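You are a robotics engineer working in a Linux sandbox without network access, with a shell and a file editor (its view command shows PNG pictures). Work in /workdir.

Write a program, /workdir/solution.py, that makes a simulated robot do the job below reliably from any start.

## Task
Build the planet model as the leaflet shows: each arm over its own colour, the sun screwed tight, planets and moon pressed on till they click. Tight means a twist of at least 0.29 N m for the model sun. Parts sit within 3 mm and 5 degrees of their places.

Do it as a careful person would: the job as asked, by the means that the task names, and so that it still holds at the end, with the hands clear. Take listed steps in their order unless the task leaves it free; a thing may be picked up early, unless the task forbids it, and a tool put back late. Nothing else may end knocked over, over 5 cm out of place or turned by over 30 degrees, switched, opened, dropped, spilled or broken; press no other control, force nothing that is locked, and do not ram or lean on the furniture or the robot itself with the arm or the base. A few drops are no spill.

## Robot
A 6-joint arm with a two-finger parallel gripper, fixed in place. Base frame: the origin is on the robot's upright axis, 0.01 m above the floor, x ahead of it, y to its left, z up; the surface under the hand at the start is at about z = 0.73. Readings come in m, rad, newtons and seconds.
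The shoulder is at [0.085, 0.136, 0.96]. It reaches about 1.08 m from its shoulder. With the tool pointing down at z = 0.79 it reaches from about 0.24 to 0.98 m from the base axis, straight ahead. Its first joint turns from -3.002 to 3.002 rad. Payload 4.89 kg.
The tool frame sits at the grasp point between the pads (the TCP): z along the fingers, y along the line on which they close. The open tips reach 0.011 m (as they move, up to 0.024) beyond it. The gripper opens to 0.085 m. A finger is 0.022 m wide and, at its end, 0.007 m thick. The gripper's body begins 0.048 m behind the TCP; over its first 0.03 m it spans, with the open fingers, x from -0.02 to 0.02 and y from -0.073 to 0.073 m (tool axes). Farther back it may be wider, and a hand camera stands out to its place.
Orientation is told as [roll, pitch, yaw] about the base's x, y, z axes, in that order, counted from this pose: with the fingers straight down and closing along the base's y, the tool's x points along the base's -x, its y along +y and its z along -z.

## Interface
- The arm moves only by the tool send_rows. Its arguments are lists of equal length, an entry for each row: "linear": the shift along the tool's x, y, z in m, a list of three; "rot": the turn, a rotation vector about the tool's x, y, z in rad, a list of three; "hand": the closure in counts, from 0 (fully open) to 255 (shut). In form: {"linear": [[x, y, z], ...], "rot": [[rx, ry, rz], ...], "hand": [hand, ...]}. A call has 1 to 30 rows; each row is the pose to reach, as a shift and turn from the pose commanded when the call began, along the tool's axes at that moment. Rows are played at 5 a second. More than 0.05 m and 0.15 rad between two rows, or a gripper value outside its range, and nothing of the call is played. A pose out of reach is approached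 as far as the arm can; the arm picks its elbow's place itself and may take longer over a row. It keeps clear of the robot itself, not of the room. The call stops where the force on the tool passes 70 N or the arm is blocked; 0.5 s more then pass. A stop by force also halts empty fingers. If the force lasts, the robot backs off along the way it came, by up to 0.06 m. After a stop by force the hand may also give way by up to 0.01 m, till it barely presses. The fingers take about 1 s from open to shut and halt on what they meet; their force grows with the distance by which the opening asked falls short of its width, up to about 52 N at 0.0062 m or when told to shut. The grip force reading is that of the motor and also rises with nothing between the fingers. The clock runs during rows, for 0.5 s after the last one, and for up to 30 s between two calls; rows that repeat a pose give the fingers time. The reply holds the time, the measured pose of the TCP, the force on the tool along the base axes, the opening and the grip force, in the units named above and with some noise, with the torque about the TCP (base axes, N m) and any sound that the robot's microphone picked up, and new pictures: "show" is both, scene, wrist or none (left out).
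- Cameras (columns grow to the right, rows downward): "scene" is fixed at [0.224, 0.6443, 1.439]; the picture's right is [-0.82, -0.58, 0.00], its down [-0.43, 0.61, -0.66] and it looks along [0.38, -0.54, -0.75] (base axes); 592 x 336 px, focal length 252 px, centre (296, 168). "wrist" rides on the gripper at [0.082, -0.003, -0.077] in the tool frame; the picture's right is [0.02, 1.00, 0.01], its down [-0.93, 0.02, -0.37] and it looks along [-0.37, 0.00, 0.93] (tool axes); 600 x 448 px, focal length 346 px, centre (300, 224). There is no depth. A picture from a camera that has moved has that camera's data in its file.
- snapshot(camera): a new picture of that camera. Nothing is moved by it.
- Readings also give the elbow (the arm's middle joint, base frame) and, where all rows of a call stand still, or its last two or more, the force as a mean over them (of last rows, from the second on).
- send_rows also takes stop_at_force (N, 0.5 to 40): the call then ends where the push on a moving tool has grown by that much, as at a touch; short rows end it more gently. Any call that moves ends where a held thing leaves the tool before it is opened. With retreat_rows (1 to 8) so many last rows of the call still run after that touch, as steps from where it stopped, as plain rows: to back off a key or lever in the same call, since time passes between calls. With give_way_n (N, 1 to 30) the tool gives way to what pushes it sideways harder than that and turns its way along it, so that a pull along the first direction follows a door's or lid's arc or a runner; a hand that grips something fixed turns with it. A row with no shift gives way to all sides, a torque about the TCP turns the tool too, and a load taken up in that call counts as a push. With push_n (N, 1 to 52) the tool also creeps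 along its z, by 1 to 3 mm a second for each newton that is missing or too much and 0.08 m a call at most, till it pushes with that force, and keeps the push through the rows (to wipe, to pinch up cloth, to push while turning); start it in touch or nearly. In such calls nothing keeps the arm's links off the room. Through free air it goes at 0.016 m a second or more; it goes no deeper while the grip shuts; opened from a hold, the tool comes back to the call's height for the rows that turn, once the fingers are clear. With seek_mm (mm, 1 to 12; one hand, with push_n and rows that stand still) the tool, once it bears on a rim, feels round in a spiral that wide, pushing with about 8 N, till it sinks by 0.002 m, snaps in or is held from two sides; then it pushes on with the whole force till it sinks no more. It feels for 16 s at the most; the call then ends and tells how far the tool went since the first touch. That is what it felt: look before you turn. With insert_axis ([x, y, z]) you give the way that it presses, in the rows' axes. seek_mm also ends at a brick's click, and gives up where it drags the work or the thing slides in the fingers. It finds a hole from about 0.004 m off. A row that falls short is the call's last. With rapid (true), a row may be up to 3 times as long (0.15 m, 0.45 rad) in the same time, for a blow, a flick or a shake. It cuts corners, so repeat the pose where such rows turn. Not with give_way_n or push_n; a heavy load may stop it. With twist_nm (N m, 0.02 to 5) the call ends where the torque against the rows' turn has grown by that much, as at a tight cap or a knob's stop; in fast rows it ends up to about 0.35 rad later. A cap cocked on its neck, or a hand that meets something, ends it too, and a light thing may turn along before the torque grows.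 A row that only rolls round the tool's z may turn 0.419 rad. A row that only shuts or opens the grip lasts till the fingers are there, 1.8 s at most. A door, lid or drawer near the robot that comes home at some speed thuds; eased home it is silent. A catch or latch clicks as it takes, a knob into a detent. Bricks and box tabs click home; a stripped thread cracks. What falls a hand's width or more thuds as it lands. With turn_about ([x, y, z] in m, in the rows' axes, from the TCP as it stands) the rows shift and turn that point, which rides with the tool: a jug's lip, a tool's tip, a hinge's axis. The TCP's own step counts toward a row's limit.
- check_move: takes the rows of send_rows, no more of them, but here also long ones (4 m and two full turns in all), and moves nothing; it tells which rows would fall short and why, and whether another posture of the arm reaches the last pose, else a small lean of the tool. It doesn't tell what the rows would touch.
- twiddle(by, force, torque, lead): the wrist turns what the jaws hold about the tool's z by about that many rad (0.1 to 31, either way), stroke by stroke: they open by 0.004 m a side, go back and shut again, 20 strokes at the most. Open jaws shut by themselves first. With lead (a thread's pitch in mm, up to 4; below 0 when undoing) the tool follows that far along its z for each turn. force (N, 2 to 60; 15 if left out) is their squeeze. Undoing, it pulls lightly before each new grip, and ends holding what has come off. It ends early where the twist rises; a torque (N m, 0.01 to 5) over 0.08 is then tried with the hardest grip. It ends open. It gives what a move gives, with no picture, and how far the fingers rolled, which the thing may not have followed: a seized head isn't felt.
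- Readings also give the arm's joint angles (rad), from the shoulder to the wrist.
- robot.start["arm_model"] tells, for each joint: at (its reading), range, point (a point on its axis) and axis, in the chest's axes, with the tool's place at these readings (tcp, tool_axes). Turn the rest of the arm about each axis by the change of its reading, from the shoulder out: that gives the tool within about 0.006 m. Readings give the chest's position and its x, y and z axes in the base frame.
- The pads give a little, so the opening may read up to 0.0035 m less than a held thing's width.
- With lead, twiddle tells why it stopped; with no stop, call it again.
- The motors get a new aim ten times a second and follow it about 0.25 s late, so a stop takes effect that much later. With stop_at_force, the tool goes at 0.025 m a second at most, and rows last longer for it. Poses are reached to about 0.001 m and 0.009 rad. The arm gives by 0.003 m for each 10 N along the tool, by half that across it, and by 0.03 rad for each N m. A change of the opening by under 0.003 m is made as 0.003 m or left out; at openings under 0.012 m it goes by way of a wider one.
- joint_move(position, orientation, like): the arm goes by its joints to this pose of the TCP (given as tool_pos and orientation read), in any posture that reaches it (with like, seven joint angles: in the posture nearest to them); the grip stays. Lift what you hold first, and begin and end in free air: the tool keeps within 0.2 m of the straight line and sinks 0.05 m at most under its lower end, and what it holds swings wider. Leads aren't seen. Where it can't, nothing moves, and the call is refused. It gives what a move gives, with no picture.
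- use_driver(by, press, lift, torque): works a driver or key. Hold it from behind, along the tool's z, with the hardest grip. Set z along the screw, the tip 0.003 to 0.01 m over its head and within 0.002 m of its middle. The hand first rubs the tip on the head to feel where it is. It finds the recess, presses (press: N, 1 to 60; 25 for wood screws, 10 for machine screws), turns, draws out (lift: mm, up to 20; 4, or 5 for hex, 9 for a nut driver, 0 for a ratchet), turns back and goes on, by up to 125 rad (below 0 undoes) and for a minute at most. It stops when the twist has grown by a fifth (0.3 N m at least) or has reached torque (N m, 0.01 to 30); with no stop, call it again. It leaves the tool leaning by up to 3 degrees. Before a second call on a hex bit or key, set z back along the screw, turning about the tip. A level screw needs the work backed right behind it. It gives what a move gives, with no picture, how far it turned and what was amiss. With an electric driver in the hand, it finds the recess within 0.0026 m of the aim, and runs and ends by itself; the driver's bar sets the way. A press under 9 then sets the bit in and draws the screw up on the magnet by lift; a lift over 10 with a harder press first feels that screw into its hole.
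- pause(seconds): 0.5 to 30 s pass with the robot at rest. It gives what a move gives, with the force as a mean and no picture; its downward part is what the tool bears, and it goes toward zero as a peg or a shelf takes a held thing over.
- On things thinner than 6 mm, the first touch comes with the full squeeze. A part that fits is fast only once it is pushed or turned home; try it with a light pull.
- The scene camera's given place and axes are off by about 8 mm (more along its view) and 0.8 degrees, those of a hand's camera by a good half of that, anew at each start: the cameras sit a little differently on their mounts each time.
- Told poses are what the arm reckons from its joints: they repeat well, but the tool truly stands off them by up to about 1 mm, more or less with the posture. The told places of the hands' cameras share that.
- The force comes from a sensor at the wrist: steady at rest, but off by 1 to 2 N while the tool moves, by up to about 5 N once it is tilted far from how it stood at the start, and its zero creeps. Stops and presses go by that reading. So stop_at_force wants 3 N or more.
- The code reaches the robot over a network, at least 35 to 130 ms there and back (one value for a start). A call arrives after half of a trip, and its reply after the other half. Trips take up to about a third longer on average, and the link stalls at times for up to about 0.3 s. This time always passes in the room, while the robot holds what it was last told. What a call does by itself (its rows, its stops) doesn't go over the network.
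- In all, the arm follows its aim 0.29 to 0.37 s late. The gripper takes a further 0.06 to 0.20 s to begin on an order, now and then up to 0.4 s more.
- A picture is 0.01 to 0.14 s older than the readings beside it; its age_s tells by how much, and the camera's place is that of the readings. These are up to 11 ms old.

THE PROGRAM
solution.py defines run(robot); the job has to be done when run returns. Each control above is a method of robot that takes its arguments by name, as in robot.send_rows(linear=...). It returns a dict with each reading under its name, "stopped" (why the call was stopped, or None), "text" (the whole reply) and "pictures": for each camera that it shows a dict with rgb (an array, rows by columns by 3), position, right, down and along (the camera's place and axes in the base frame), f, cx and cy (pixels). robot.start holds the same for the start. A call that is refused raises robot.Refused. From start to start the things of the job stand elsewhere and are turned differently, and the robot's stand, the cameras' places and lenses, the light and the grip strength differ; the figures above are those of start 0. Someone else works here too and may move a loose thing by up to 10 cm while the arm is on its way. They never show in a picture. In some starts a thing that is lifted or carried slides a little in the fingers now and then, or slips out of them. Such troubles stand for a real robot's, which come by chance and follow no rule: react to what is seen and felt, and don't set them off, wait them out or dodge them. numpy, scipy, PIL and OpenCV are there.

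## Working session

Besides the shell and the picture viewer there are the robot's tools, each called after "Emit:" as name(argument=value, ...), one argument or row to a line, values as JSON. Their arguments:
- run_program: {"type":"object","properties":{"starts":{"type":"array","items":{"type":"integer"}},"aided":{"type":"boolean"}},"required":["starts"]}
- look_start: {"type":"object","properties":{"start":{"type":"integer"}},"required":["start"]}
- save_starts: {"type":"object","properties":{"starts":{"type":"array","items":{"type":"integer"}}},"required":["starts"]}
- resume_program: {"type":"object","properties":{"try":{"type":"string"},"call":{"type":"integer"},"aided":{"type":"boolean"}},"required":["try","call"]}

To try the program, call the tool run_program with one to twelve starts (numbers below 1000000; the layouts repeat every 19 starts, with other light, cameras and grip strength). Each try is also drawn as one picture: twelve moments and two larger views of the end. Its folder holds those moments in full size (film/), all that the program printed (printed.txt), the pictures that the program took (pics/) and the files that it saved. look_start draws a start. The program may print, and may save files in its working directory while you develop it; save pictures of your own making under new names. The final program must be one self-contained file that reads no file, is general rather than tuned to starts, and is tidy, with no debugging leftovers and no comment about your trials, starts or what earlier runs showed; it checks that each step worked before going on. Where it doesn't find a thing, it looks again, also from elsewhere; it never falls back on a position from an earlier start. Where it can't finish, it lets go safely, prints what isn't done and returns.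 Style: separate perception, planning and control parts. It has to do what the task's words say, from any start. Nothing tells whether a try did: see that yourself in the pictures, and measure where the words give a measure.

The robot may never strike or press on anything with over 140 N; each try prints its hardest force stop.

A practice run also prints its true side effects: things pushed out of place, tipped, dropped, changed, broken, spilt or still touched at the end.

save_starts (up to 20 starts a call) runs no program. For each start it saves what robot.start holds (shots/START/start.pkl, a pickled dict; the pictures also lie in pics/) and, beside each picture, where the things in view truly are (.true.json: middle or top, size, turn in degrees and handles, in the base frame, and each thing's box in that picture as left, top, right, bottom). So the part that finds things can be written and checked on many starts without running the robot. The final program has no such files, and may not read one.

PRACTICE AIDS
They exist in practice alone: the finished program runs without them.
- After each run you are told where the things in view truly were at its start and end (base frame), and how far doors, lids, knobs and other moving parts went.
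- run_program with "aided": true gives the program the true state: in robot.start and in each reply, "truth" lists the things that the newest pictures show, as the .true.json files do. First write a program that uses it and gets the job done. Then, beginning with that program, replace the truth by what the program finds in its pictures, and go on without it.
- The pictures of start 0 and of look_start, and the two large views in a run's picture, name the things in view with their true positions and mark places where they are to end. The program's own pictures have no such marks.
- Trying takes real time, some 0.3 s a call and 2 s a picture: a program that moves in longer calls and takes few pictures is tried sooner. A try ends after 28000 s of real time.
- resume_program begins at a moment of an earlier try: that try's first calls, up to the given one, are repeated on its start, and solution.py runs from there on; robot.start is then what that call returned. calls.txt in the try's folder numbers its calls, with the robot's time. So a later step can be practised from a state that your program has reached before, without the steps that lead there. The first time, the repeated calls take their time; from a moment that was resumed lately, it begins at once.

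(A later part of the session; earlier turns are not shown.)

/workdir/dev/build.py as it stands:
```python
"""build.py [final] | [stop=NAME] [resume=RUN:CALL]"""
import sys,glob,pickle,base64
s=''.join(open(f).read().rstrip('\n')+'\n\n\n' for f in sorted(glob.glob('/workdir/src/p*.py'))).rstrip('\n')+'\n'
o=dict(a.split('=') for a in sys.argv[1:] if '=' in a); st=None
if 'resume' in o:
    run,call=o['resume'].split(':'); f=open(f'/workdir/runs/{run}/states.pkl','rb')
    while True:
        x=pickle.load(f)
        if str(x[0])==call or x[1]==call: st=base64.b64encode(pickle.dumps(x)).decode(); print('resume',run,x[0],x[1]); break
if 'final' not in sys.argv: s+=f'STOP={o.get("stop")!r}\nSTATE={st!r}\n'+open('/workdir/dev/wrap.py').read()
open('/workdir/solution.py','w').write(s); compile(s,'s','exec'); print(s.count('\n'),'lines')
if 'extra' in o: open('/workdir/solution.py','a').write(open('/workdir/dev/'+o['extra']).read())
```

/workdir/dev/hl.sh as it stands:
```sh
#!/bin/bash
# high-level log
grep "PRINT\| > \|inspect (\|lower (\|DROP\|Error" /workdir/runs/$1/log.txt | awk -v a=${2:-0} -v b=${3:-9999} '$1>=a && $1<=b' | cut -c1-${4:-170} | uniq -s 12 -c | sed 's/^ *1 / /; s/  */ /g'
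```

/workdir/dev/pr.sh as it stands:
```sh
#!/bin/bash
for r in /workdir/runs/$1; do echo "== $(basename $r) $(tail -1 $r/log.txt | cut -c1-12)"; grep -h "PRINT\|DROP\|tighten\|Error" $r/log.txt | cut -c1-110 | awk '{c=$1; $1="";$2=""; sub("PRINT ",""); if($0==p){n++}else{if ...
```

```bash
cd /workdir; dev/hl.sh 036_start80 425 530 170; echo; dev/hl.sh 036_start84 490 620 170; echo;  dev/hl.sh 036_start87 350 440 170
```

```text
 426 928.0 lower ( <456.5 -522.0 762.5 y-0.0 t0.0> 0.006 3 0.0015) -> 5.087e-05 end<456.5 -522.0 762.5 y0.2 t0.5>
 434 945.1 inspect ( Uranus) -> <456.4 -521.3 762.3 y0.0 t0.0> 
 434 945.1 > pick ( Uranus (<0.0 0.0 17.2 y-141.4 t180.0> 0.02609 0.03809 [0. 0. 1.]))
 447 966.1 lower ( <616.7 -402.2 821.4 y0.4 t0.0> 0.0093 4 0.001) -> 0.00482 end<616.8 -402.4 826.2 y0.5 t0.1>
 449 969.1 lower ( <617.6 -402.2 821.4 y0.4 t0.0> 0.0093 4 0.001) -> 0.00542 end<617.3 -402.2 826.8 y0.5 t0.1>
 451 972.2 lower ( <617.2 -401.4 821.4 y0.4 t0.0> 0.0093 4 0.001) -> 0.00522 end<617.2 -401.6 826.6 y0.5 t0.1>
 453 975.1 lower ( <616.3 -401.4 821.4 y0.4 t0.0> 0.0093 4 0.001) -> 0.00542 end<616.7 -401.7 826.8 y0.5 t0.1>
 455 978.3 lower ( <615.8 -402.2 821.4 y0.4 t0.0> 0.0093 4 0.001) -> 0.00502 end<616.5 -401.9 826.4 y0.5 t0.1>
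 457 981.3 lower ( <616.3 -403.0 821.4 y0.4 t0.0> 0.0093 4 0.001) -> 0.00512 end<616.4 -402.4 826.5 y0.5 t0.1>
 459 984.0 lower ( <617.2 -403.0 821.4 y0.4 t0.0> 0.0093 4 0.001) -> 0.00582 end<616.9 -403.1 827.2 y0.5 t0.1>
 461 986.9 lower ( <618.5 -402.2 821.4 y0.4 t0.0> 0.0093 4 0.001) -> 0.00562 end<617.6 -402.4 827.0 y0.5 t0.1>
 463 989.5 lower ( <618.2 -401.1 821.4 y0.4 t0.0> 0.0093 4 0.001) -> 0.00742 end<618.9 -400.8 828.8 y0.5 t0.1>
 465 992.5 lower ( <617.3 -400.5 821.4 y0.4 t0.0> 0.0093 4 0.001) -> 0.005521 end<616.9 -401.4 826.9 y0.5 t0.1>
 467 995.1 lower ( <616.1 -400.5 821.4 y0.4 t0.0> 0.0093 4 0.001) -> 0.00722 end<616.2 -399.4 828.6 y0.5 t0.1>
 469 998.0 lower ( <615.2 -401.1 821.4 y0.4 t0.0> 0.0093 4 0.001) -> 0.00512 end<616.3 -401.9 826.5 y0.5 t0.1>
 471 1000.6 lower ( <614.9 -402.2 821.4 y0.4 t0.0> 0.0093 4 0.001) -> 0.00712 end<614.2 -401.5 828.5 y0.5 t0.1>
 473 1003.5 lower ( <615.2 -403.2 821.4 y0.4 t0.0> 0.0093 4 0.001) -> 0.00532 end<616.0 -402.9 826.7 y0.5 t0.1>
 475 1006.5 lower ( <616.1 -403.9 821.4 y0.4 t0.0> 0.0093 4 0.001) -> 0.00612 end<616.1 -403.4 827.5 y0.5 t0.1>
 477 1009.1 lower ( <617.3 -403.9 821.4 y0.4 t0.0> 0.0093 4 0.001) -> 0.00722 end<616.7 -404.5 828.6 y0.5 t0.1>
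 479 1012.0 lower ( <618.2 -403.2 821.4 y0.4 t0.0> 0.0093 4 0.001) -> 0.00602 end<617.6 -403.4 827.4 y0.5 t0.1>
 480 1013.5 PRINT Uranus: its hole doesn't find the pin
 480 1013.5 > set_down ( T61)
 484 1019.1 lower ( <560.5 -404.2 762.5 y0.0 t0.0> 0.006 3 0.0015) -> 0.0006341 end<560.4 -403.8 763.1 y0.5 t0.1>
 488 1025.3 > install ( Uranus)
 498 1054.6 inspect ( Uranus) -> <561.0 -403.3 762.0 y0.0 t0.0> 
 498 1054.6 > pick ( Uranus (<0.0 0.0 17.2 y-131.4 t180.0> 0.02609 0.03809 [0. 0. 1.]))
 511 1074.8 lower ( <616.9 -402.5 821.4 y0.7 t0.0> 0.0093 4 0.001) -> 0.000243 end<616.6 -402.5 821.6 y1.0 t0.1>
 515 1080.0 > install ( Neptune)
 521 1095.4 inspect ( Neptune) -> <636.0 -581.2 761.7 y0.0 t0.0> 
 521 1095.4 > pick ( Neptune (<0.0 0.0 17.3 y98.6 t180.0> 0.02458 0.03658 [0. 0. 1.]))

 506 1122.9 inspect ( Mercury) -> <672.2 -332.9 756.7 y0.0 t0.0> 1.4s 
 506 1122.9 > pick ( Mercury (<5.5 -0.0 17.6 y87.8 t180.0> 0.01697 0.02897 [0. 0. 1.]))
 520 1148.9 lower ( <662.7 128.7 893.4 y128.7 t0.0> 0.0093 4 0.001) -> 0.00545 end<662.8 128.7 898.9 y128.5 t0.2>
 522 1152.0 lower ( <663.6 128.7 893.4 y128.7 t0.0> 0.0093 4 0.001) -> 0.00545 end<663.7 128.9 898.9 y128.5 t0.2>
 524 1155.0 lower ( <663.1 129.5 893.4 y128.7 t0.0> 0.0093 4 0.001) -> 0.00535 end<662.3 129.9 898.8 y128.5 t0.2>
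 526 1158.1 lower ( <662.2 129.5 893.4 y128.7 t0.0> 0.0093 4 0.001) -> 0.00535 end<662.5 129.0 898.8 y128.5 t0.2>
 528 1161.1 lower ( <661.8 128.7 893.4 y128.7 t0.0> 0.0093 4 0.001) -> 0.00515 end<661.4 128.8 898.6 y128.5 t0.2>
 530 1164.3 lower ( <662.2 128.0 893.4 y128.7 t0.0> 0.0093 4 0.001) -> 0.00525 end<662.6 128.2 898.7 y128.5 t0.2>
 532 1167.4 lower ( <663.1 128.0 893.4 y128.7 t0.0> 0.0093 4 0.001) -> 0.00555 end<662.6 128.0 899.0 y128.5 t0.2>
 534 1170.5 lower ( <664.5 128.7 893.4 y128.7 t0.0> 0.0093 4 0.001) -> 0.00535 end<665.3 128.8 898.8 y128.5 t0.2>
 536 1173.5 lower ( <664.1 129.8 893.4 y128.7 t0.0> 0.0093 4 0.001) -> 0.00535 end<663.7 130.2 898.8 y128.5 t0.2>
 538 1176.6 lower ( <663.2 130.5 893.4 y128.7 t0.0> 0.0093 4 0.001) -> 0.00525 end<663.7 129.9 898.7 y128.5 t0.2>
 540 1179.8 lower ( <662.1 130.5 893.4 y128.7 t0.0> 0.0093 4 0.001) -> 0.00495 end<661.5 130.8 898.4 y128.5 t0.2>
 542 1182.9 lower ( <661.2 129.8 893.4 y128.7 t0.0> 0.0093 4 0.001) -> 0.00505 end<661.4 130.5 898.5 y128.5 t0.2>
 544 1186.1 lower ( <660.9 128.7 893.4 y128.7 t0.0> 0.0093 4 0.001) -> 0.00495 end<661.3 128.1 898.4 y128.5 t0.2>
 546 1189.5 lower ( <661.2 127.7 893.4 y128.7 t0.0> 0.0093 4 0.001) -> 0.00505 end<661.1 128.0 898.5 y128.5 t0.2>
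 548 1192.6 lower ( <662.1 127.0 893.4 y128.7 t0.0> 0.0093 4 0.001) -> 0.00505 end<661.3 127.1 898.5 y128.5 t0.2>
 550 1195.6 lower ( <663.2 127.0 893.4 y128.7 t0.0> 0.0093 4 0.001) -> 0.00515 end<663.3 127.5 898.6 y128.5 t0.2>
 552 1198.8 lower ( <664.1 127.7 893.4 y128.7 t0.0> 0.0093 4 0.001) -> 0.00525 end<664.1 127.7 898.7 y128.5 t0.2>
 553 1200.3 PRINT Mercury: its hole doesn't find the pin
 553 1200.3 > set_down ( T61)
 558 1207.8 lower ( <692.7 240.8 766.8 y90.0 t0.0> 0.006 3 0.0015) -> -0.001457 end<693.4 240.2 765.4 y90.3 t0.2>
 563 1215.0 > install ( Mercury)
 580 1253.3 inspect ( Mercury) -> <693.6 240.1 765.3 y21.6 t62.6> 
 580 1253.3 > rehouse ( Mercury)
 580 1253.3 > pick ( Mercury (<-5.5 -0.0 20.6 y-45.6 t129.4> 0.01697 0.02897 [0. 0. 1.]))
 590 1295.7 > set_down ( T60)
 596 1305.9 lower ( <692.7 240.8 766.8 y-30.0 t0.0> 0.006 3 0.0015) -> -0.0002198 end<693.7 240.7 766.6 y-29.7 t0.1>
 607 1331.0 inspect ( Mercury) -> <693.4 241.0 766.4 y0.0 t0.0> 
 607 1331.0 > pick ( Mercury (<0.0 0.0 17.6 y57.8 t180.0> 0.01697 0.02897 [0. 0. 1.]))
 620 1351.9 lower ( <662.7 128.8 893.4 y-6.3 t0.0> 0.0093 4 0.001) -> 0.0005415 end<663.1 128.6 894.0 y-6.0 t0.3>

 361 820.1 inspect ( sun) -> <622.6 -179.9 762.9 y0.0 t0.0> 7.4s 
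 361 820.1 > pick ( sun (<0.0 0.0 12.6 y-134.6 t180.0> 0.04622 0.05822 [0. 0. 1.]))
 375 845.5 lower ( <666.0 238.5 898.4 y129.9 t0.1> 0.01615 4 0.001) -> 0.006403 end<665.9 238.6 904.8 y129.9 t0.1>
 439 1017.9 > install ( Jupiter)
```

```bash
cd /workdir; python dev/build.py; df -h . | tail -1
```

```text
2192 lines
/dev/vda        252G   13G   70G  15% /
```

Emit:
run_program(
  starts=[89,90,91,92,93,94,95,96,97,98,99,100],
)

```text
start 89: the program ran to its end; ended at 1556 s after 703 calls; force stops 0; side effects: none; picture: runs/037_start89/film.png
truly, at the start (base frame, m): planet stand middle [0.661, 0.143, 0.82], turned 85.0 degrees; planet arm middle [0.835, 0.379, 0.761], turned 72.0 degrees; planet arm middle [0.964, 0.381, 0.761], turned 82.0 degrees; planet arm middle [0.901, 0.382, 0.761], turned 74.0 degrees; planet arm middle [0.8, 0.399, 0.761], turned -102.0 degrees; planet arm middle [0.747, 0.401, 0.761], turned 92.0 degrees; planet arm middle [0.802, -0.033, 0.761], turned -3.0 degrees; planet arm middle [0.661, 0.408, 0.761], turned -104.0 degrees; planet arm middle [0.614, -0.028, 0.761], turned 62.0 degrees; brass sleeve middle [0.681, 0.289, 0.756], turned -43.0 degrees; planet neptune middle [0.605, -0.234, 0.76], turned -126.0 degrees; planet uranus middle [0.824, -0.28, 0.76], turned -103.0 degrees; planet saturn middle [0.844, -0.348, 0.754], turned 163.0 degrees; planet jupiter middle [0.604, -0.124, 0.766], turned 150.0 degrees; planet earth middle [0.92, 0.071, 0.758], turned -73.0 degrees; model sun middle [0.718, -0.348, 0.761], turned -2.0 degrees
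truly, at the end (base frame, m): planet neptune middle [0.605, -0.234, 0.76], turned -126.0 degrees; planet uranus middle [0.824, -0.28, 0.76], turned -103.0 degrees; planet saturn middle [0.844, -0.348, 0.754], turned 163.0 degrees; planet jupiter middle [0.604, -0.124, 0.766], turned 150.0 degrees; planet earth middle [0.92, 0.071, 0.758], turned -73.0 degrees; planet venus middle [0.791, -0.225, 0.758], turned -166.0 degrees; model moon middle [0.92, -0.107, 0.755], turned -147.0 degrees; model sun middle [0.704, -0.368, 0.761], turned -2.0 degrees; paint board middle [0.791, -0.267, 0.442], turned -96.0 degrees

start 90: the program ran to its end; ended at 2451 s after 1137 calls; force stops 0; side effects: none; picture: runs/037_start90/film.png
truly, at the start (base frame, m): planet stand middle [0.444, -0.417, 0.825], turned -164.0 degrees; planet arm middle [0.878, -0.422, 0.764], turned -136.0 degrees; planet arm middle [0.883, -0.339, 0.764], turned 31.0 degrees; planet arm middle [0.83, -0.314, 0.764], turned -155.0 degrees; planet arm middle [0.82, -0.245, 0.764], turned 35.0 degrees; planet arm middle [0.75, -0.21, 0.764], turned 58.0 degrees; planet arm middle [0.338, -0.553, 0.764], turned -135.0 degrees; planet arm middle [0.708, -0.165, 0.764], turned -112.0 degrees; planet arm middle [0.301, -0.494, 0.764], turned -119.0 degrees; brass sleeve middle [0.587, -0.307, 0.759], turned 55.0 degrees; planet neptune middle [0.396, -0.752, 0.763], turned -137.0 degrees; planet uranus middle [0.299, -0.873, 0.753], turned 7.0 degrees; planet saturn middle [0.212, -0.741, 0.756], turned 79.0 degrees; planet jupiter middle [0.367, -0.632, 0.769], turned 2.0 degrees; planet mars middle [0.322, -0.774, 0.76], turned 84.0 degrees; planet earth middle [0.729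, -0.627, 0.752], turned -90.0 degrees
truly, at the end (base frame, m): planet stand middle [0.444, -0.415, 0.825], turned -166.0 degrees; planet arm middle [0.519, -0.46, 0.789], turned -31.0 degrees; planet arm middle [0.404, -0.482, 0.801], turned -121.0 degrees; planet arm middle [0.428, -0.35, 0.813], turned 104.0 degrees; planet arm middle [0.458, -0.469, 0.824], turned -76.0 degrees; planet arm middle [0.487, -0.404, 0.836], turned 14.0 degrees; planet arm middle [0.407, -0.413, 0.848], turned -166.0 degrees; planet arm middle [0.458, -0.392, 0.859], turned 59.0 degrees; planet arm middle [0.428, -0.405, 0.871], turned 149.0 degrees; planet neptune middle [0.603, -0.51, 0.81], turned -138.0 degrees; planet uranus middle [0.359, -0.557, 0.822], turned 33.0 degrees; planet saturn middle [0.41, -0.276, 0.836], turned 70.0 degrees; planet jupiter middle [0.474, -0.532, 0.851], turned 1.0 degrees; planet mars middle [0.54, -0.391, 0.853], turned 113.0 degrees; planet earth middle [0.365, -0.435, 0.867], turned -160.0 degrees; planet venus middle [0.478, -0.36, 0.878], turned 72.0 degrees

start 91: the program ran to its end; ended at 1514 s after 686 calls; force stops 0; side effects: none; picture: runs/037_start91/film.png
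truly, at the start (base frame, m): planet stand middle [0.614, 0.224, 0.817], turned 45.0 degrees; planet arm middle [0.823, 0.534, 0.757], turned -88.0 degrees; planet arm middle [0.729, 0.525, 0.757], turned 89.0 degrees; planet arm middle [0.778, 0.543, 0.757], turned 82.0 degrees; planet arm middle [0.671, 0.556, 0.757], turned -100.0 degrees; planet arm middle [0.556, 0.515, 0.757], turned 27.0 degrees; planet arm middle [0.606, -0.012, 0.757], turned 6.0 degrees; planet arm middle [0.547, 0.607, 0.757], turned 1.0 degrees; planet arm middle [0.494, -0.006, 0.749], turned 116.0 degrees; brass sleeve middle [0.569, 0.446, 0.752], turned -149.0 degrees; planet neptune middle [0.698, -0.272, 0.746], turned -7.0 degrees; planet uranus middle [0.792, -0.138, 0.757], turned -95.0 degrees; planet saturn middle [0.748, -0.071, 0.767], turned 84.0 degrees; planet jupiter middle [0.709, 0.032, 0.762], turned -153.0 degrees; planet mars middle [0.823, -0.03, 0.752], turned 59.0 degrees; planet earth middle [0.89, -0.176, 0.746], turned -61.0 degrees
truly, at the end (base frame, m): planet stand middle [0.615, 0.222, 0.817], turned 42.0 degrees; planet arm middle [0.529, 0.226, 0.782], turned 177.0 degrees; planet arm middle [0.619, 0.298, 0.793], turned 87.0 degrees; planet arm middle [0.659, 0.173, 0.805], turned -48.0 degrees; planet arm middle [0.578, 0.262, 0.816], turned 132.0 degrees; planet arm middle [0.582, 0.192, 0.828], turned -138.0 degrees; planet arm middle [0.649, 0.237, 0.839], turned 42.0 degrees; planet arm middle [0.613, 0.196, 0.851], turned -93.0 degrees; planet arm middle [0.634, 0.221, 0.862], turned -3.0 degrees; brass sleeve middle [0.615, 0.222, 0.868], turned -139.0 degrees; planet neptune middle [0.434, 0.231, 0.802], turned -14.0 degrees; planet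 uranus middle [0.623, 0.384, 0.814], turned -97.0 degrees; planet saturn middle [0.71, 0.117, 0.828], turned 85.0 degrees; planet jupiter middle [0.535, 0.309, 0.842], turned -156.0 degrees; planet mars middle [0.543, 0.157, 0.844], turned 65.0 degrees; planet earth middle [0.674, 0.276, 0.858], turned -112.0 degrees

start 92: the program ran to its end; ended at 1239 s after 588 calls; force stops 0; side effects: none; picture: runs/037_start92/film.png
truly, at the start (base frame, m): planet stand middle [0.678, 0.185, 0.824], turned 178.0 degrees; planet arm middle [0.75, 0.46, 0.763], turned -81.0 degrees; planet arm middle [0.869, 0.445, 0.763], turned -100.0 degrees; planet arm middle [0.8, 0.449, 0.763], turned 88.0 degrees; planet arm middle [0.676, 0.477, 0.763], turned 98.0 degrees; planet arm middle [0.623, 0.433, 0.763], turned 76.0 degrees; planet arm middle [0.559, -0.113, 0.763], turned -66.0 degrees; planet arm middle [0.545, 0.44, 0.763], turned 61.0 degrees; planet arm middle [0.65, 0.016, 0.763], turned 161.0 degrees; brass sleeve middle [0.496, 0.046, 0.749], turned 180.0 degrees; planet neptune middle [0.829, -0.18, 0.762], turned 112.0 degrees; planet uranus middle [0.642, -0.268, 0.762], turned -163.0 degrees; planet saturn middle [0.736, -0.169, 0.773], turned -129.0 degrees; planet jupiter middle [0.528, 0.109, 0.768], turned -114.0 degrees; planet mars middle [0.705, -0.253, 0.758], turned -34.0 degrees; planet earth middle [0.866, -0.058, 0.752], turned -29.0 degrees
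truly, at the end (base frame, m): planet stand middle [0.679, 0.185, 0.824], turned 173.0 degrees; planet arm middle [0.733, 0.115, 0.789], turned -52.0 degrees; planet arm middle [0.616, 0.137, 0.8], turned -142.0 degrees; planet arm middle [0.688, 0.252, 0.812], turned 82.0 degrees; planet arm middle [0.671, 0.129, 0.824], turned -98.0 degrees; planet arm middle [0.724, 0.179, 0.836], turned -8.0 degrees; planet arm middle [0.645, 0.201, 0.847], turned 172.0 degrees; planet arm middle [0.701, 0.201, 0.859], turned 37.0 degrees; planet arm middle [0.667, 0.2, 0.871], turned 127.0 degrees; brass sleeve middle [0.679, 0.184, 0.877], turned -98.0 degrees; planet neptune middle [0.793, 0.037, 0.809], turned 135.0 degrees; planet uranus middle [0.546, 0.083, 0.822], turned -155.0 degrees; planet saturn middle [0.698, 0.329, 0.836], turned -122.0 degrees; planet jupiter middle [0.663, 0.064, 0.851], turned -121.0 degrees; planet mars middle [0.778, 0.172, 0.853], turned -56.0 degrees; planet earth middle [0.597, 0.195, 0.867], turned -171.0 degrees

start 93: the program ran to its end; ended at 1389 s after 635 calls; force stops 0; side effects: none; picture: runs/037_start93/film.png
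truly, at the start (base frame, m): planet stand middle [0.774, 0.203, 0.83], turned -82.0 degrees; planet arm middle [0.894, 0.523, 0.768], turned 99.0 degrees; planet arm middle [0.842, 0.529, 0.768], turned 93.0 degrees; planet arm middle [0.796, 0.513, 0.768], turned 88.0 degrees; planet arm middle [0.745, 0.514, 0.768], turned -99.0 degrees; planet arm middle [0.679, 0.543, 0.768], turned -115.0 degrees; planet arm middle [0.684, 0.034, 0.768], turned -44.0 degrees; planet arm middle [0.604, 0.591, 0.768], turned -85.0 degrees; planet arm middle [0.616, 0.147, 0.768], turned -82.0 degrees; brass sleeve middle [0.651, 0.304, 0.762], turned -2.0 degrees; planet neptune middle [0.703, -0.084, 0.767], turned 35.0 degrees; planet uranus middle [0.63, -0.208, 0.767], turned -8.0 degrees; planet saturn middle [0.712, -0.219, 0.77], turned -147.0 degrees; planet jupiter middle [0.553, 0.113, 0.764], turned -178.0 degrees; planet mars middle [0.718, -0.156, 0.763], turned -14.0 degrees; planet earth middle [0.809, 0.018, 0.765], turned 114.0 degrees
truly, at the end (base frame, m): planet stand middle [0.776, 0.204, 0.83], turned -87.0 degrees; planet arm middle [0.836, 0.27, 0.794], turned 48.0 degrees; planet arm middle [0.834, 0.151, 0.806], turned -42.0 degrees; planet arm middle [0.707, 0.201, 0.818], turned -177.0 degrees; planet arm middle [0.832, 0.207, 0.83], turned 3.0 degrees; planet arm middle [0.773, 0.25, 0.841], turned 93.0 degrees; planet arm middle [0.765, 0.167, 0.853], turned -88.0 degrees; planet arm middle [0.755, 0.223, 0.865], turned 137.0 degrees; planet arm middle [0.762, 0.189, 0.877], turned -133.0 degrees; brass sleeve middle [0.776, 0.204, 0.884], turned 2.0 degrees; planet neptune middle [0.903, 0.344, 0.815], turned 68.0 degrees; planet uranus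 middle [0.901, 0.09, 0.827], turned -6.0 degrees; planet saturn middle [0.628, 0.198, 0.842], turned -144.0 degrees; planet jupiter middle [0.899, 0.21, 0.857], turned -176.0 degrees; planet mars middle [0.771, 0.305, 0.859], turned -42.0 degrees; planet earth middle [0.779, 0.121, 0.873], turned 176.0 degrees

start 94: the program ran to its end; ended at 1366 s after 636 calls; force stops 0; side effects: none; picture: runs/037_start94/film.png
truly, at the start (base frame, m): planet stand middle [0.701, 0.302, 0.832], turned 105.0 degrees; planet arm middle [0.849, 0.623, 0.77], turned -63.0 degrees; planet arm middle [0.728, 0.56, 0.77], turned 84.0 degrees; planet arm middle [0.772, 0.536, 0.77], turned 94.0 degrees; planet arm middle [0.67, 0.533, 0.77], turned -76.0 degrees; planet arm middle [0.619, 0.518, 0.77], turned 103.0 degrees; planet arm middle [0.641, -0.048, 0.77], turned 112.0 degrees; planet arm middle [0.57, 0.032, 0.77], turned 21.0 degrees; planet neptune middle [0.678, -0.121, 0.768], turned -59.0 degrees; planet uranus middle [0.649, -0.216, 0.769], turned 67.0 degrees; planet saturn middle [0.568, -0.068, 0.771], turned -45.0 degrees; planet jupiter middle [0.547, 0.136, 0.775], turned 104.0 degrees; planet mars middle [0.802, -0.197, 0.765], turned 129.0 degrees; planet earth middle [0.91, 0.177, 0.757], turned -91.0 degrees; planet venus middle [0.751, -0.182, 0.766], turned 44.0 degrees; planet mercury middle [0.71, -0.203, 0.764], turned 21.0 degrees
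truly, at the end (base frame, m): planet stand middle [0.699, 0.303, 0.832], turned 104.0 degrees; planet arm middle [0.653, 0.227, 0.795], turned -121.0 degrees; planet arm middle [0.631, 0.344, 0.807], turned 149.0 degrees; planet arm middle [0.766, 0.32, 0.819], turned 14.0 degrees; planet arm middle [0.645, 0.289, 0.831], turned -166.0 degrees; planet arm middle [0.711, 0.259, 0.843], turned -76.0 degrees; planet arm middle [0.702, 0.341, 0.855], turned 104.0 degrees; planet arm middle [0.723, 0.289, 0.867], turned -31.0 degrees; planet neptune middle [0.602, 0.142, 0.816], turned -60.0 degrees; planet saturn middle [0.842, 0.339, 0.843], turned -46.0 degrees; planet jupiter middle [0.58, 0.273, 0.858], turned 118.0 degrees; model sun middle [0.699, 0.303, 0.917], turned -35.0 degrees; planet kit board middle [0.711, 0.223, 0.757], turned -86.0 degrees

start 95: the program ran to its end; ended at 1411 s after 639 calls; force stops 0; side effects: none; picture: runs/037_start95/film.png
truly, at the start (base frame, m): planet stand middle [0.684, 0.265, 0.814], turned -140.0 degrees; planet arm middle [0.754, 0.571, 0.753], turned 88.0 degrees; planet arm middle [0.868, 0.542, 0.753], turned -83.0 degrees; planet arm middle [0.797, 0.581, 0.753], turned 97.0 degrees; planet arm middle [0.676, 0.568, 0.753], turned 105.0 degrees; planet arm middle [0.617, 0.588, 0.753], turned 74.0 degrees; planet arm middle [0.639, 0.046, 0.753], turned -174.0 degrees; planet arm middle [0.562, 0.674, 0.753], turned 1.0 degrees; planet arm middle [0.515, 0.206, 0.744], turned 113.0 degrees; brass sleeve middle [0.542, 0.273, 0.748], turned -33.0 degrees; planet neptune middle [0.838, -0.039, 0.76], turned -90.0 degrees; planet uranus middle [0.829, -0.132, 0.753], turned 93.0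 degrees; planet saturn middle [0.675, -0.074, 0.755], turned 154.0 degrees; planet jupiter middle [0.558, 0.083, 0.758], turned -77.0 degrees; planet mars middle [0.665, -0.136, 0.748], turned -13.0 degrees; planet venus middle [0.641, -0.188, 0.741], turned -28.0 degrees
truly, at the end (base frame, m): planet stand middle [0.684, 0.265, 0.814], turned -140.0 degrees; planet arm middle [0.771, 0.257, 0.778], turned -5.0 degrees; planet arm middle [0.677, 0.187, 0.79], turned -95.0 degrees; planet arm middle [0.641, 0.317, 0.802], turned 130.0 degrees; planet arm middle [0.719, 0.222, 0.813], turned -50.0 degrees; planet arm middle [0.719, 0.293, 0.825], turned 40.0 degrees; planet arm middle [0.649, 0.251, 0.837], turned -140.0 degrees; planet arm middle [0.687, 0.292, 0.848], turned 85.0 degrees; planet arm middle [0.665, 0.267, 0.86], turned 175.0 degrees; brass sleeve middle [0.684, 0.265, 0.866], turned -51.0 degrees; planet neptune middle [0.868, 0.248, 0.799], turned -95.0 degrees; planet uranus middle [0.668, 0.1, 0.811], turned 87.0 degrees; planet saturn middle [0.592, 0.376, 0.825], turned 143.0 degrees; planet jupiter middle [0.761, 0.172, 0.84], turned -90.0 degrees; planet mars middle [0.761, 0.328, 0.842], turned -3.0 degrees; planet earth middle [0.621, 0.213, 0.856], turned -19.0 degrees

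start 96: the program ran to its end; ended at 1320 s after 633 calls; force stops 0; side effects: none; picture: runs/037_start96/film.png
truly, at the start (base frame, m): planet stand middle [0.639, -0.289, 0.811], turned 32.0 degrees; planet arm middle [0.981, -0.255, 0.754], turned 61.0 degrees; planet arm middle [0.905, -0.169, 0.754], turned 54.0 degrees; planet arm middle [0.945, -0.188, 0.754], turned 54.0 degrees; planet arm middle [0.811, -0.125, 0.754], turned -162.0 degrees; planet arm middle [0.859, 0.016, 0.754], turned 81.0 degrees; planet arm middle [0.413, -0.428, 0.754], turned -134.0 degrees; planet arm middle [0.794, -0.079, 0.754], turned 1.0 degrees; planet arm middle [0.537, -0.387, 0.754], turned -125.0 degrees; brass sleeve middle [0.824, -0.231, 0.748], turned -13.0 degrees; planet neptune middle [0.388, -0.691, 0.744], turned -76.0 degrees; planet uranus middle [0.453, -0.547, 0.753], turned -29.0 degrees; planet saturn middle [0.339, -0.65, 0.747], turned 63.0 degrees; planet jupiter middle [0.594, -0.445, 0.758], turned -24.0 degrees; planet mars middle [0.383, -0.577, 0.749], turned -33.0 degrees; planet earth middle [0.708, -0.529, 0.751], turned 0.0 degrees
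truly, at the end (base frame, m): planet stand middle [0.637, -0.293, 0.811], turned 30.0 degrees; planet arm middle [0.557, -0.271, 0.778], turned 165.0 degrees; planet arm middle [0.658, -0.222, 0.789], turned 75.0 degrees; planet arm middle [0.669, -0.349, 0.8], turned -60.0 degrees; planet arm middle [0.611, -0.247, 0.811], turned 120.0 degrees; planet arm middle [0.6, -0.314, 0.822], turned -150.0 degrees; planet arm middle [0.673, -0.286, 0.833], turned 29.0 degrees; planet arm middle [0.63, -0.318, 0.844], turned -106.0 degrees; planet arm middle [0.655, -0.298, 0.855], turned -16.0 degrees; planet neptune middle [0.468, -0.247, 0.797], turned -76.0 degrees; planet uranus middle [0.68, -0.142, 0.809], turned -30.0 degrees; planet saturn middle [0.705, -0.413, 0.822], turned 63.0 degrees; planet jupiter middle [0.581, -0.193, 0.836], turned -25.0 degrees; planet mars middle [0.555, -0.34, 0.838], turned -33.0 degrees; planet earth middle [0.705, -0.255, 0.851], turned 0.0 degrees; planet venus middle [0.621, -0.352, 0.862], turned 153.0 degrees

start 97: the program ran to its end; ended at 1591 s after 769 calls; force stops 0; side effects: none; picture: runs/037_start97/film.png
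truly, at the start (base frame, m): planet stand middle [0.664, 0.255, 0.818], turned -83.0 degrees; planet arm middle [0.811, 0.524, 0.76], turned 87.0 degrees; planet arm middle [0.704, 0.538, 0.76], turned 84.0 degrees; planet arm middle [0.74, 0.535, 0.76], turned 90.0 degrees; planet arm middle [0.639, 0.527, 0.76], turned 85.0 degrees; planet arm middle [0.565, 0.593, 0.76], turned -96.0 degrees; planet arm middle [0.69, 0.092, 0.76], turned -109.0 degrees; planet arm middle [0.467, 0.026, 0.752], turned -124.0 degrees; brass sleeve middle [0.668, 0.365, 0.755], turned -109.0 degrees; planet neptune middle [0.743, -0.089, 0.759], turned 178.0 degrees; planet uranus middle [0.583, -0.049, 0.76], turned -41.0 degrees; planet saturn middle [0.634, -0.22, 0.754], turned 111.0 degrees; planet jupiter middle [0.476, 0.181, 0.757], turned 155.0 degrees; planet earth middle [0.839, -0.203, 0.749], turned -78.0 degrees; planet venus middle [0.574, -0.13, 0.757], turned -123.0 degrees; planet mercury middle [0.521, -0.054, 0.755], turned -3.0 degrees
truly, at the end (base frame, m): planet stand middle [0.665, 0.254, 0.818], turned -85.0 degrees; planet arm middle [0.718, 0.318, 0.784], turned 50.0 degrees; planet arm middle [0.722, 0.207, 0.795], turned -40.0 degrees; planet arm middle [0.601, 0.248, 0.806], turned -175.0 degrees; planet arm middle [0.717, 0.259, 0.817], turned 5.0 degrees; planet arm middle [0.661, 0.297, 0.829], turned 95.0 degrees; planet arm middle [0.657, 0.22, 0.84], turned -85.0 degrees; planet arm middle [0.645, 0.271, 0.851], turned 140.0 degrees; planet arm middle [0.653, 0.24, 0.862], turned -130.0 degrees; brass sleeve middle [0.665, 0.254, 0.868], turned 5.0 degrees; planet saturn middle [0.528, 0.242, 0.829], turned 109.0 degrees; planet jupiter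 middle [0.779, 0.265, 0.843], turned 161.0 degrees; planet mars middle [0.656, 0.348, 0.845], turned -28.0 degrees; planet earth middle [0.672, 0.177, 0.858], turned -42.0 degrees; planet venus middle [0.618, 0.294, 0.868], turned -88.0 degrees; planet mercury middle [0.635, 0.219, 0.877], turned -14.0 degrees

start 98: the program ran to its end; ended at 1411 s after 667 calls; force stops 0; side effects: none; picture: runs/037_start98/film.png
truly, at the start (base frame, m): planet stand middle [0.604, 0.197, 0.82], turned 144.0 degrees; planet arm middle [0.796, 0.544, 0.759], turned 97.0 degrees; planet arm middle [0.676, 0.546, 0.759], turned -83.0 degrees; planet arm middle [0.749, 0.525, 0.759], turned -71.0 degrees; planet arm middle [0.624, 0.549, 0.759], turned -80.0 degrees; planet arm middle [0.581, 0.514, 0.759], turned 96.0 degrees; planet arm middle [0.581, -0.068, 0.759], turned 1.0 degrees; planet arm middle [0.475, 0.557, 0.756], turned 128.0 degrees; planet arm middle [0.735, 0.041, 0.759], turned -65.0 degrees; brass sleeve middle [0.6, 0.401, 0.753], turned 113.0 degrees; planet neptune middle [0.886, -0.198, 0.758], turned -109.0 degrees; planet uranus middle [0.715, -0.218, 0.758], turned 4.0 degrees; planet saturn middle [0.721, -0.122, 0.761], turned -157.0 degrees; planet jupiter middle [0.582, 0.048, 0.764], turned -126.0 degrees; planet mars middle [0.651, -0.125, 0.754], turned -87.0 degrees; planet venus middle [0.846, -0.057, 0.756], turned 174.0 degrees
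truly, at the end (base frame, m): planet stand middle [0.603, 0.199, 0.82], turned 135.0 degrees; planet arm middle [0.604, 0.111, 0.784], turned -90.0 degrees; planet arm middle [0.525, 0.199, 0.796], turned -180.0 degrees; planet arm middle [0.651, 0.247, 0.808], turned 45.0 degrees; planet arm middle [0.564, 0.16, 0.819], turned -135.0 degrees; planet arm middle [0.635, 0.168, 0.831], turned -45.0 degrees; planet arm middle [0.586, 0.233, 0.843], turned 135.0 degrees; planet arm middle [0.631, 0.199, 0.855], turned 1.0 degrees; planet arm middle [0.603, 0.218, 0.866], turned 90.0 degrees; brass sleeve middle [0.603, 0.199, 0.873], turned 135.0 degrees; planet neptune middle [0.604, 0.013, 0.805], turned -109.0 degrees; planet uranus middle [0.437, 0.199, 0.817], turned 4.0 degrees; planet saturn middle [0.706, 0.302, 0.831], turned -156.0 degrees; planet jupiter middle [0.518, 0.113, 0.846], turned -30.0 degrees; planet mars middle [0.674, 0.129, 0.848], turned -57.0 degrees; planet earth middle [0.545, 0.257, 0.862], turned 133.0 degrees

start 99: the program ran to its end; ended at 1372 s after 624 calls; force stops 0; side effects: none; picture: runs/037_start99/film.png
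truly, at the start (base frame, m): planet stand middle [0.657, -0.242, 0.824], turned -148.0 degrees; planet arm middle [0.965, -0.096, 0.762], turned 47.0 degrees; planet arm middle [1.049, -0.126, 0.762], turned 59.0 degrees; planet arm middle [1.011, -0.111, 0.762], turned 49.0 degrees; planet arm middle [0.937, -0.046, 0.762], turned 47.0 degrees; planet arm middle [0.902, 0.051, 0.762], turned 152.0 degrees; planet arm middle [0.502, -0.439, 0.762], turned -97.0 degrees; planet arm middle [0.837, 0.025, 0.762], turned -174.0 degrees; planet arm middle [0.483, -0.325, 0.762], turned -166.0 degrees; brass sleeve middle [0.834, -0.115, 0.757], turned -43.0 degrees; planet neptune middle [0.636, -0.581, 0.761], turned -110.0 degrees; planet uranus middle [0.394, -0.635, 0.753], turned 81.0 degrees; planet saturn middle [0.541, -0.587, 0.764], turned -32.0 degrees; planet jupiter middle [0.629, -0.433, 0.767], turned 8.0 degrees; planet mars middle [0.401, -0.566, 0.758], turned 36.0 degrees; planet earth middle [0.741, -0.467, 0.76], turned 45.0 degrees
truly, at the end (base frame, m): planet stand middle [0.657, -0.242, 0.824], turned -148.0 degrees; planet arm middle [0.743, -0.262, 0.788], turned -13.0 degrees; planet arm middle [0.639, -0.318, 0.8], turned -103.0 degrees; planet arm middle [0.621, -0.184, 0.811], turned 122.0 degrees; planet arm middle [0.687, -0.289, 0.823], turned -58.0 degrees; planet arm middle [0.695, -0.218, 0.835], turned 32.0 degrees; planet arm middle [0.62, -0.25, 0.847], turned -149.0 degrees; planet arm middle [0.664, -0.215, 0.858], turned 77.0 degrees; planet arm middle [0.638, -0.237, 0.87], turned 167.0 degrees; brass sleeve middle [0.657, -0.242, 0.876], turned -58.0 degrees; planet neptune middle [0.839, -0.284, 0.809], turned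 -109.0 degrees; planet uranus middle [0.619, -0.404, 0.821], turned 173.0 degrees; planet saturn middle [0.581, -0.118, 0.835], turned -30.0 degrees; planet jupiter middle [0.721, -0.345, 0.85], turned -5.0 degrees; planet earth middle [0.587, -0.284, 0.866], turned -13.0 degrees; planet venus middle [0.672, -0.179, 0.877], turned -64.0 degrees

start 100: the program ran to its end; ended at 1350 s after 643 calls; force stops 0; side effects: none; picture: runs/037_start100/film.png
truly, at the start (base frame, m): planet stand middle [0.72, 0.191, 0.831], turned -86.0 degrees; planet arm middle [0.951, 0.483, 0.768], turned 16.0 degrees; planet arm middle [0.76, 0.479, 0.771], turned 92.0 degrees; planet arm middle [0.814, 0.44, 0.771], turned -91.0 degrees; planet arm middle [0.723, 0.466, 0.771], turned 86.0 degrees; planet arm middle [0.661, 0.505, 0.771], turned -121.0 degrees; planet arm middle [0.671, -0.002, 0.771], turned -78.0 degrees; planet arm middle [0.573, 0.486, 0.77], turned 62.0 degrees; planet arm middle [0.589, 0.096, 0.771], turned -50.0 degrees; brass sleeve middle [0.726, 0.336, 0.765], turned -19.0 degrees; planet neptune middle [0.621, -0.167, 0.769], turned -8.0 degrees; planet uranus middle [0.82, -0.235, 0.77], turned 124.0 degrees; planet saturn middle [0.793, -0.131, 0.772], turned 78.0 degrees; planet jupiter middle [0.602, 0.182, 0.775], turned 132.0 degrees; planet mars middle [0.737, -0.26, 0.766], turned -120.0 degrees; planet venus middle [0.65, -0.132, 0.767], turned -16.0 degrees
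truly, at the end (base frame, m): planet stand middle [0.721, 0.191, 0.831], turned -88.0 degrees; planet arm middle [0.78, 0.255, 0.796], turned 47.0 degrees; planet arm middle [0.654, 0.189, 0.819], turned -178.0 degrees; planet arm middle [0.776, 0.193, 0.83], turned 2.0 degrees; planet arm middle [0.719, 0.235, 0.842], turned 92.0 degrees; planet arm middle [0.711, 0.155, 0.853], turned -88.0 degrees; planet arm middle [0.701, 0.21, 0.865], turned 137.0 degrees; planet arm middle [0.708, 0.177, 0.877], turned -133.0 degrees; planet neptune middle [0.846, 0.326, 0.816], turned -6.0 degrees; planet uranus middle [0.841, 0.079, 0.828], turned 127.0 degrees; planet saturn middle [0.578, 0.186, 0.842], turned 74.0 degrees; planet jupiter middle [0.841, 0.196, 0.857], turned -136.0 degrees; planet earth middle [0.724, 0.11, 0.872], turned -158.0 degrees; planet venus middle [0.674, 0.235, 0.883], turned 76.0 degrees; planet mercury middle [0.688, 0.156, 0.893], turned -75.0 degrees; model moon middle [0.691, 0.109, 0.869], turned 86.0 degrees
```

```bash
cd /workdir; dev/pr.sh '037*' | cut -c1-500; dev/hl.sh 037_start89 330 720 170 | head -60
```

```text
== 037_start100  643 1349.8 
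371 tighten () -> 0.43; 643 The model is built, with the sun tightened to 0.43 N m.
== 037_start89  703 1555.8 
246 moon: it isn't where it seemed to be; 427 grey arm: it has been moved; 606 sun: it is nowhere to be seen; 682 sun: there is no clear way to it; 701 sun: there is no clear way to its place x4; 703 Not done: fitting sun, fitting Jupiter, fitting Saturn, fitting Uranus, fitting Neptune, fit
== 037_start90 1137 2450.7 
106 moon: it isn't where it seemed to be; 292 moon: the arm stopped on its way; 406 moon: it is nowhere to be seen; 773 tighten () -> 0.41; 1137 The model is built, with the sun tightened to 0.41 N m.
== 037_start91  686 1513.8 
349 tighten () -> 0.34; 686 The model is built, with the sun tightened to 0.34 N m.
== 037_start92  588 1239.2 
355 tighten () -> 0.37; 588 The model is built, with the sun tightened to 0.37 N m.
== 037_start93  635 1389.1 
102 moon: it has been moved; 402 tighten () -> 0.38; 635 The model is built, with the sun tightened to 0.38 N m.
== 037_start94  636 1365.9 
308 tighten () -> 0.08; 349 tighten () -> 0.41; 636 The model is built, with the sun tightened to 0.41 N m.
== 037_start95  639 1410.8 
407 tighten () -> 0.42; 639 The model is built, with the sun tightened to 0.42 N m.
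== 037_start96  633 1320.2 
337 tighten () -> 0.39; 481 moon: it doesn't click; 633 The model is built, with the sun tightened to 0.39 N m.
== 037_start97  769 1590.6 
231 yellow arm: it slipped out of the fingers; 439 tighten () -> 0.45; 487 Saturn: it slipped out of the fingers; 769 The model is built, with the sun tightened to 0.45 N m.
== 037_start98  667 1411.1 
91 teal arm: it has been moved; 120 teal arm: it doesn't go down the post; 357 tighten () -> 0.05; 401 tighten () -> 0.48; 667 The model is built, with the sun tightened to 0.48 N m.
== 037_start99  624 1372.3 
333 tighten () -> 0.44; 624 The model is built, with the sun tightened to 0.44 N m.
 334 771.9 inspect ( orange arm) -> <810.8 451.9 747.2 y-101.9 t0.5> 
 334 771.9 > pick ( orange arm (<0.0 0.0 24.0 y-10.0 t180.0> 0.02795 0.03995 [0. 0. 1.]))
 350 804.8 lower ( <662.3 144.1 828.4 y175.1 t0.0> 0.068 9 0.005) -> -0.001123 end<661.6 144.2 827.3 y175.1 t0.3>
 354 811.7 > install ( red arm)
 358 820.1 inspect ( red arm) -> <747.7 357.5 746.9 y91.8 t0.5> 2.1s 
 358 820.1 > pick ( red arm (<-0.0 0.0 24.0 y10.0 t180.0> 0.02795 0.03995 [0. 0. 1.]))
 372 852.0 lower ( <662.8 144.3 828.4 y-94.8 t0.0> 0.068 9 0.005) -> -0.002237 end<663.0 144.5 826.2 y-94.9 t0.1>
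 376 859.2 > install ( green arm)
 380 869.6 inspect ( green arm) -> <767.6 -19.3 746.8 y-2.6 t0.6> 
 380 869.6 > pick ( green arm (<0.0 0.0 26.0 y20.0 t180.0> 0.02795 0.03995 [0. 0. 1.]))
 394 901.7 lower ( <662.3 144.2 828.4 y85.1 t0.0> 0.068 9 0.005) -> 0.0002056 end<662.4 144.2 828.6 y84.9 t0.4>
 398 908.9 > install ( yellow arm)
 402 918.2 inspect ( yellow arm) -> <667.0 434.0 747.4 y-103.8 t0.9> 
 402 918.2 > pick ( yellow arm (<0.0 -0.0 24.0 y-10.0 t180.0> 0.02795 0.03995 [0. 0. 1.]))
 416 947.0 lower ( <663.0 144.0 839.5 y-50.0 t0.0> 0.05689 9 0.005) -> -0.0004311 end<663.3 143.9 839.1 y-50.0 t0.2>
 420 954.1 > install ( grey arm)
 424 962.8 inspect ( grey arm) -> <605.5 -44.2 747.0 y62.1 t0.9> 2.0s 
 424 962.8 > pick ( grey arm (<-1.2 -0.0 23.9 y20.1 t174.0> 0.02795 0.03995 [0. 0. 1.]))
 427 973.0 PRINT grey arm: it has been moved
 427 973.0 > install ( grey arm)
 431 980.5 inspect ( grey arm) -> <605.0 -43.9 746.7 y62.5 t0.4> 2.7s 
 431 980.5 > pick ( grey arm (<-1.2 0.0 23.9 y20.1 t174.0> 0.02795 0.03995 [0. 0. 1.]))
 444 1004.7 lower ( <662.8 144.4 850.8 y40.1 t0.0> 0.04558 9 0.005) -> -0.0002795 end<663.0 144.2 850.5 y40.1 t0.3>
 448 1011.8 > install ( sleeve)
 452 1021.1 inspect ( sleeve) -> <681.3 289.7 746.7 y47.5 t0.6> 
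 452 1021.1 > pick ( sleeve (<1.8 0.0 24.1 y70.1 t174.0> 0.02232 0.03432 [0. 0. 1.]))
 465 1042.4 lower ( <663.1 144.0 862.1 y85.1 t0.0> 0.03428 9 0.005) -> -0.0007135 end<663.3 143.7 861.4 y85.0 t0.5>
 469 1048.4 > install ( sun)
 606 1314.4 PRINT sun: it is nowhere to be seen
 606 1314.4 > install ( sun)
 681 1491.7 inspect ( sun) -> <718.0 -347.7 760.1 y-13.4 t51.4> 31.6s 
 681 1491.7 > rehouse ( sun)
 681 1491.7 > pick ( sun (<0.0 0.0 12.8 y-142.6 t170.2> 0.04503 0.05703 [-0.5421 -0.3923 0.7431]))
 682 1503.2 PRINT sun: there is no clear way to it
 682 1503.2 > install ( sun)
 694 1538.4 inspect ( sun) -> <718.1 -347.2 759.6 y-12.3 t55.0> 10.8s 
 694 1538.4 > rehouse ( sun)
 694 1538.4 > pick ( sun (<0.0 0.0 12.8 y-122.2 t161.0> 0.04503 0.05703 [-0.3296 -0.4867 0.809 ]))
 701 1550.3 > set_down ( T60)
 701 1550.3 PRINT sun: there is no clear way to its place
 701 1550.3 > set_down ( T61)
 701 1550.3 PRINT sun: there is no clear way to its place
 701 1550.3 > set_down ( T61)
 701 1550.3 PRINT sun: there is no clear way to its place
 701 1550.3 > set_down ( T61)
 701 1550.3 PRINT sun: there is no clear way to its place
 701 1550.3 > set_down ( T61)
 703 1555.8 PRINT Not done: fitting sun, fitting Jupiter, fitting Saturn, fitting Uranus, fitting Neptune, fitting moon, fitting Mercury, fitting Venus, fitting Earth, fi
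```

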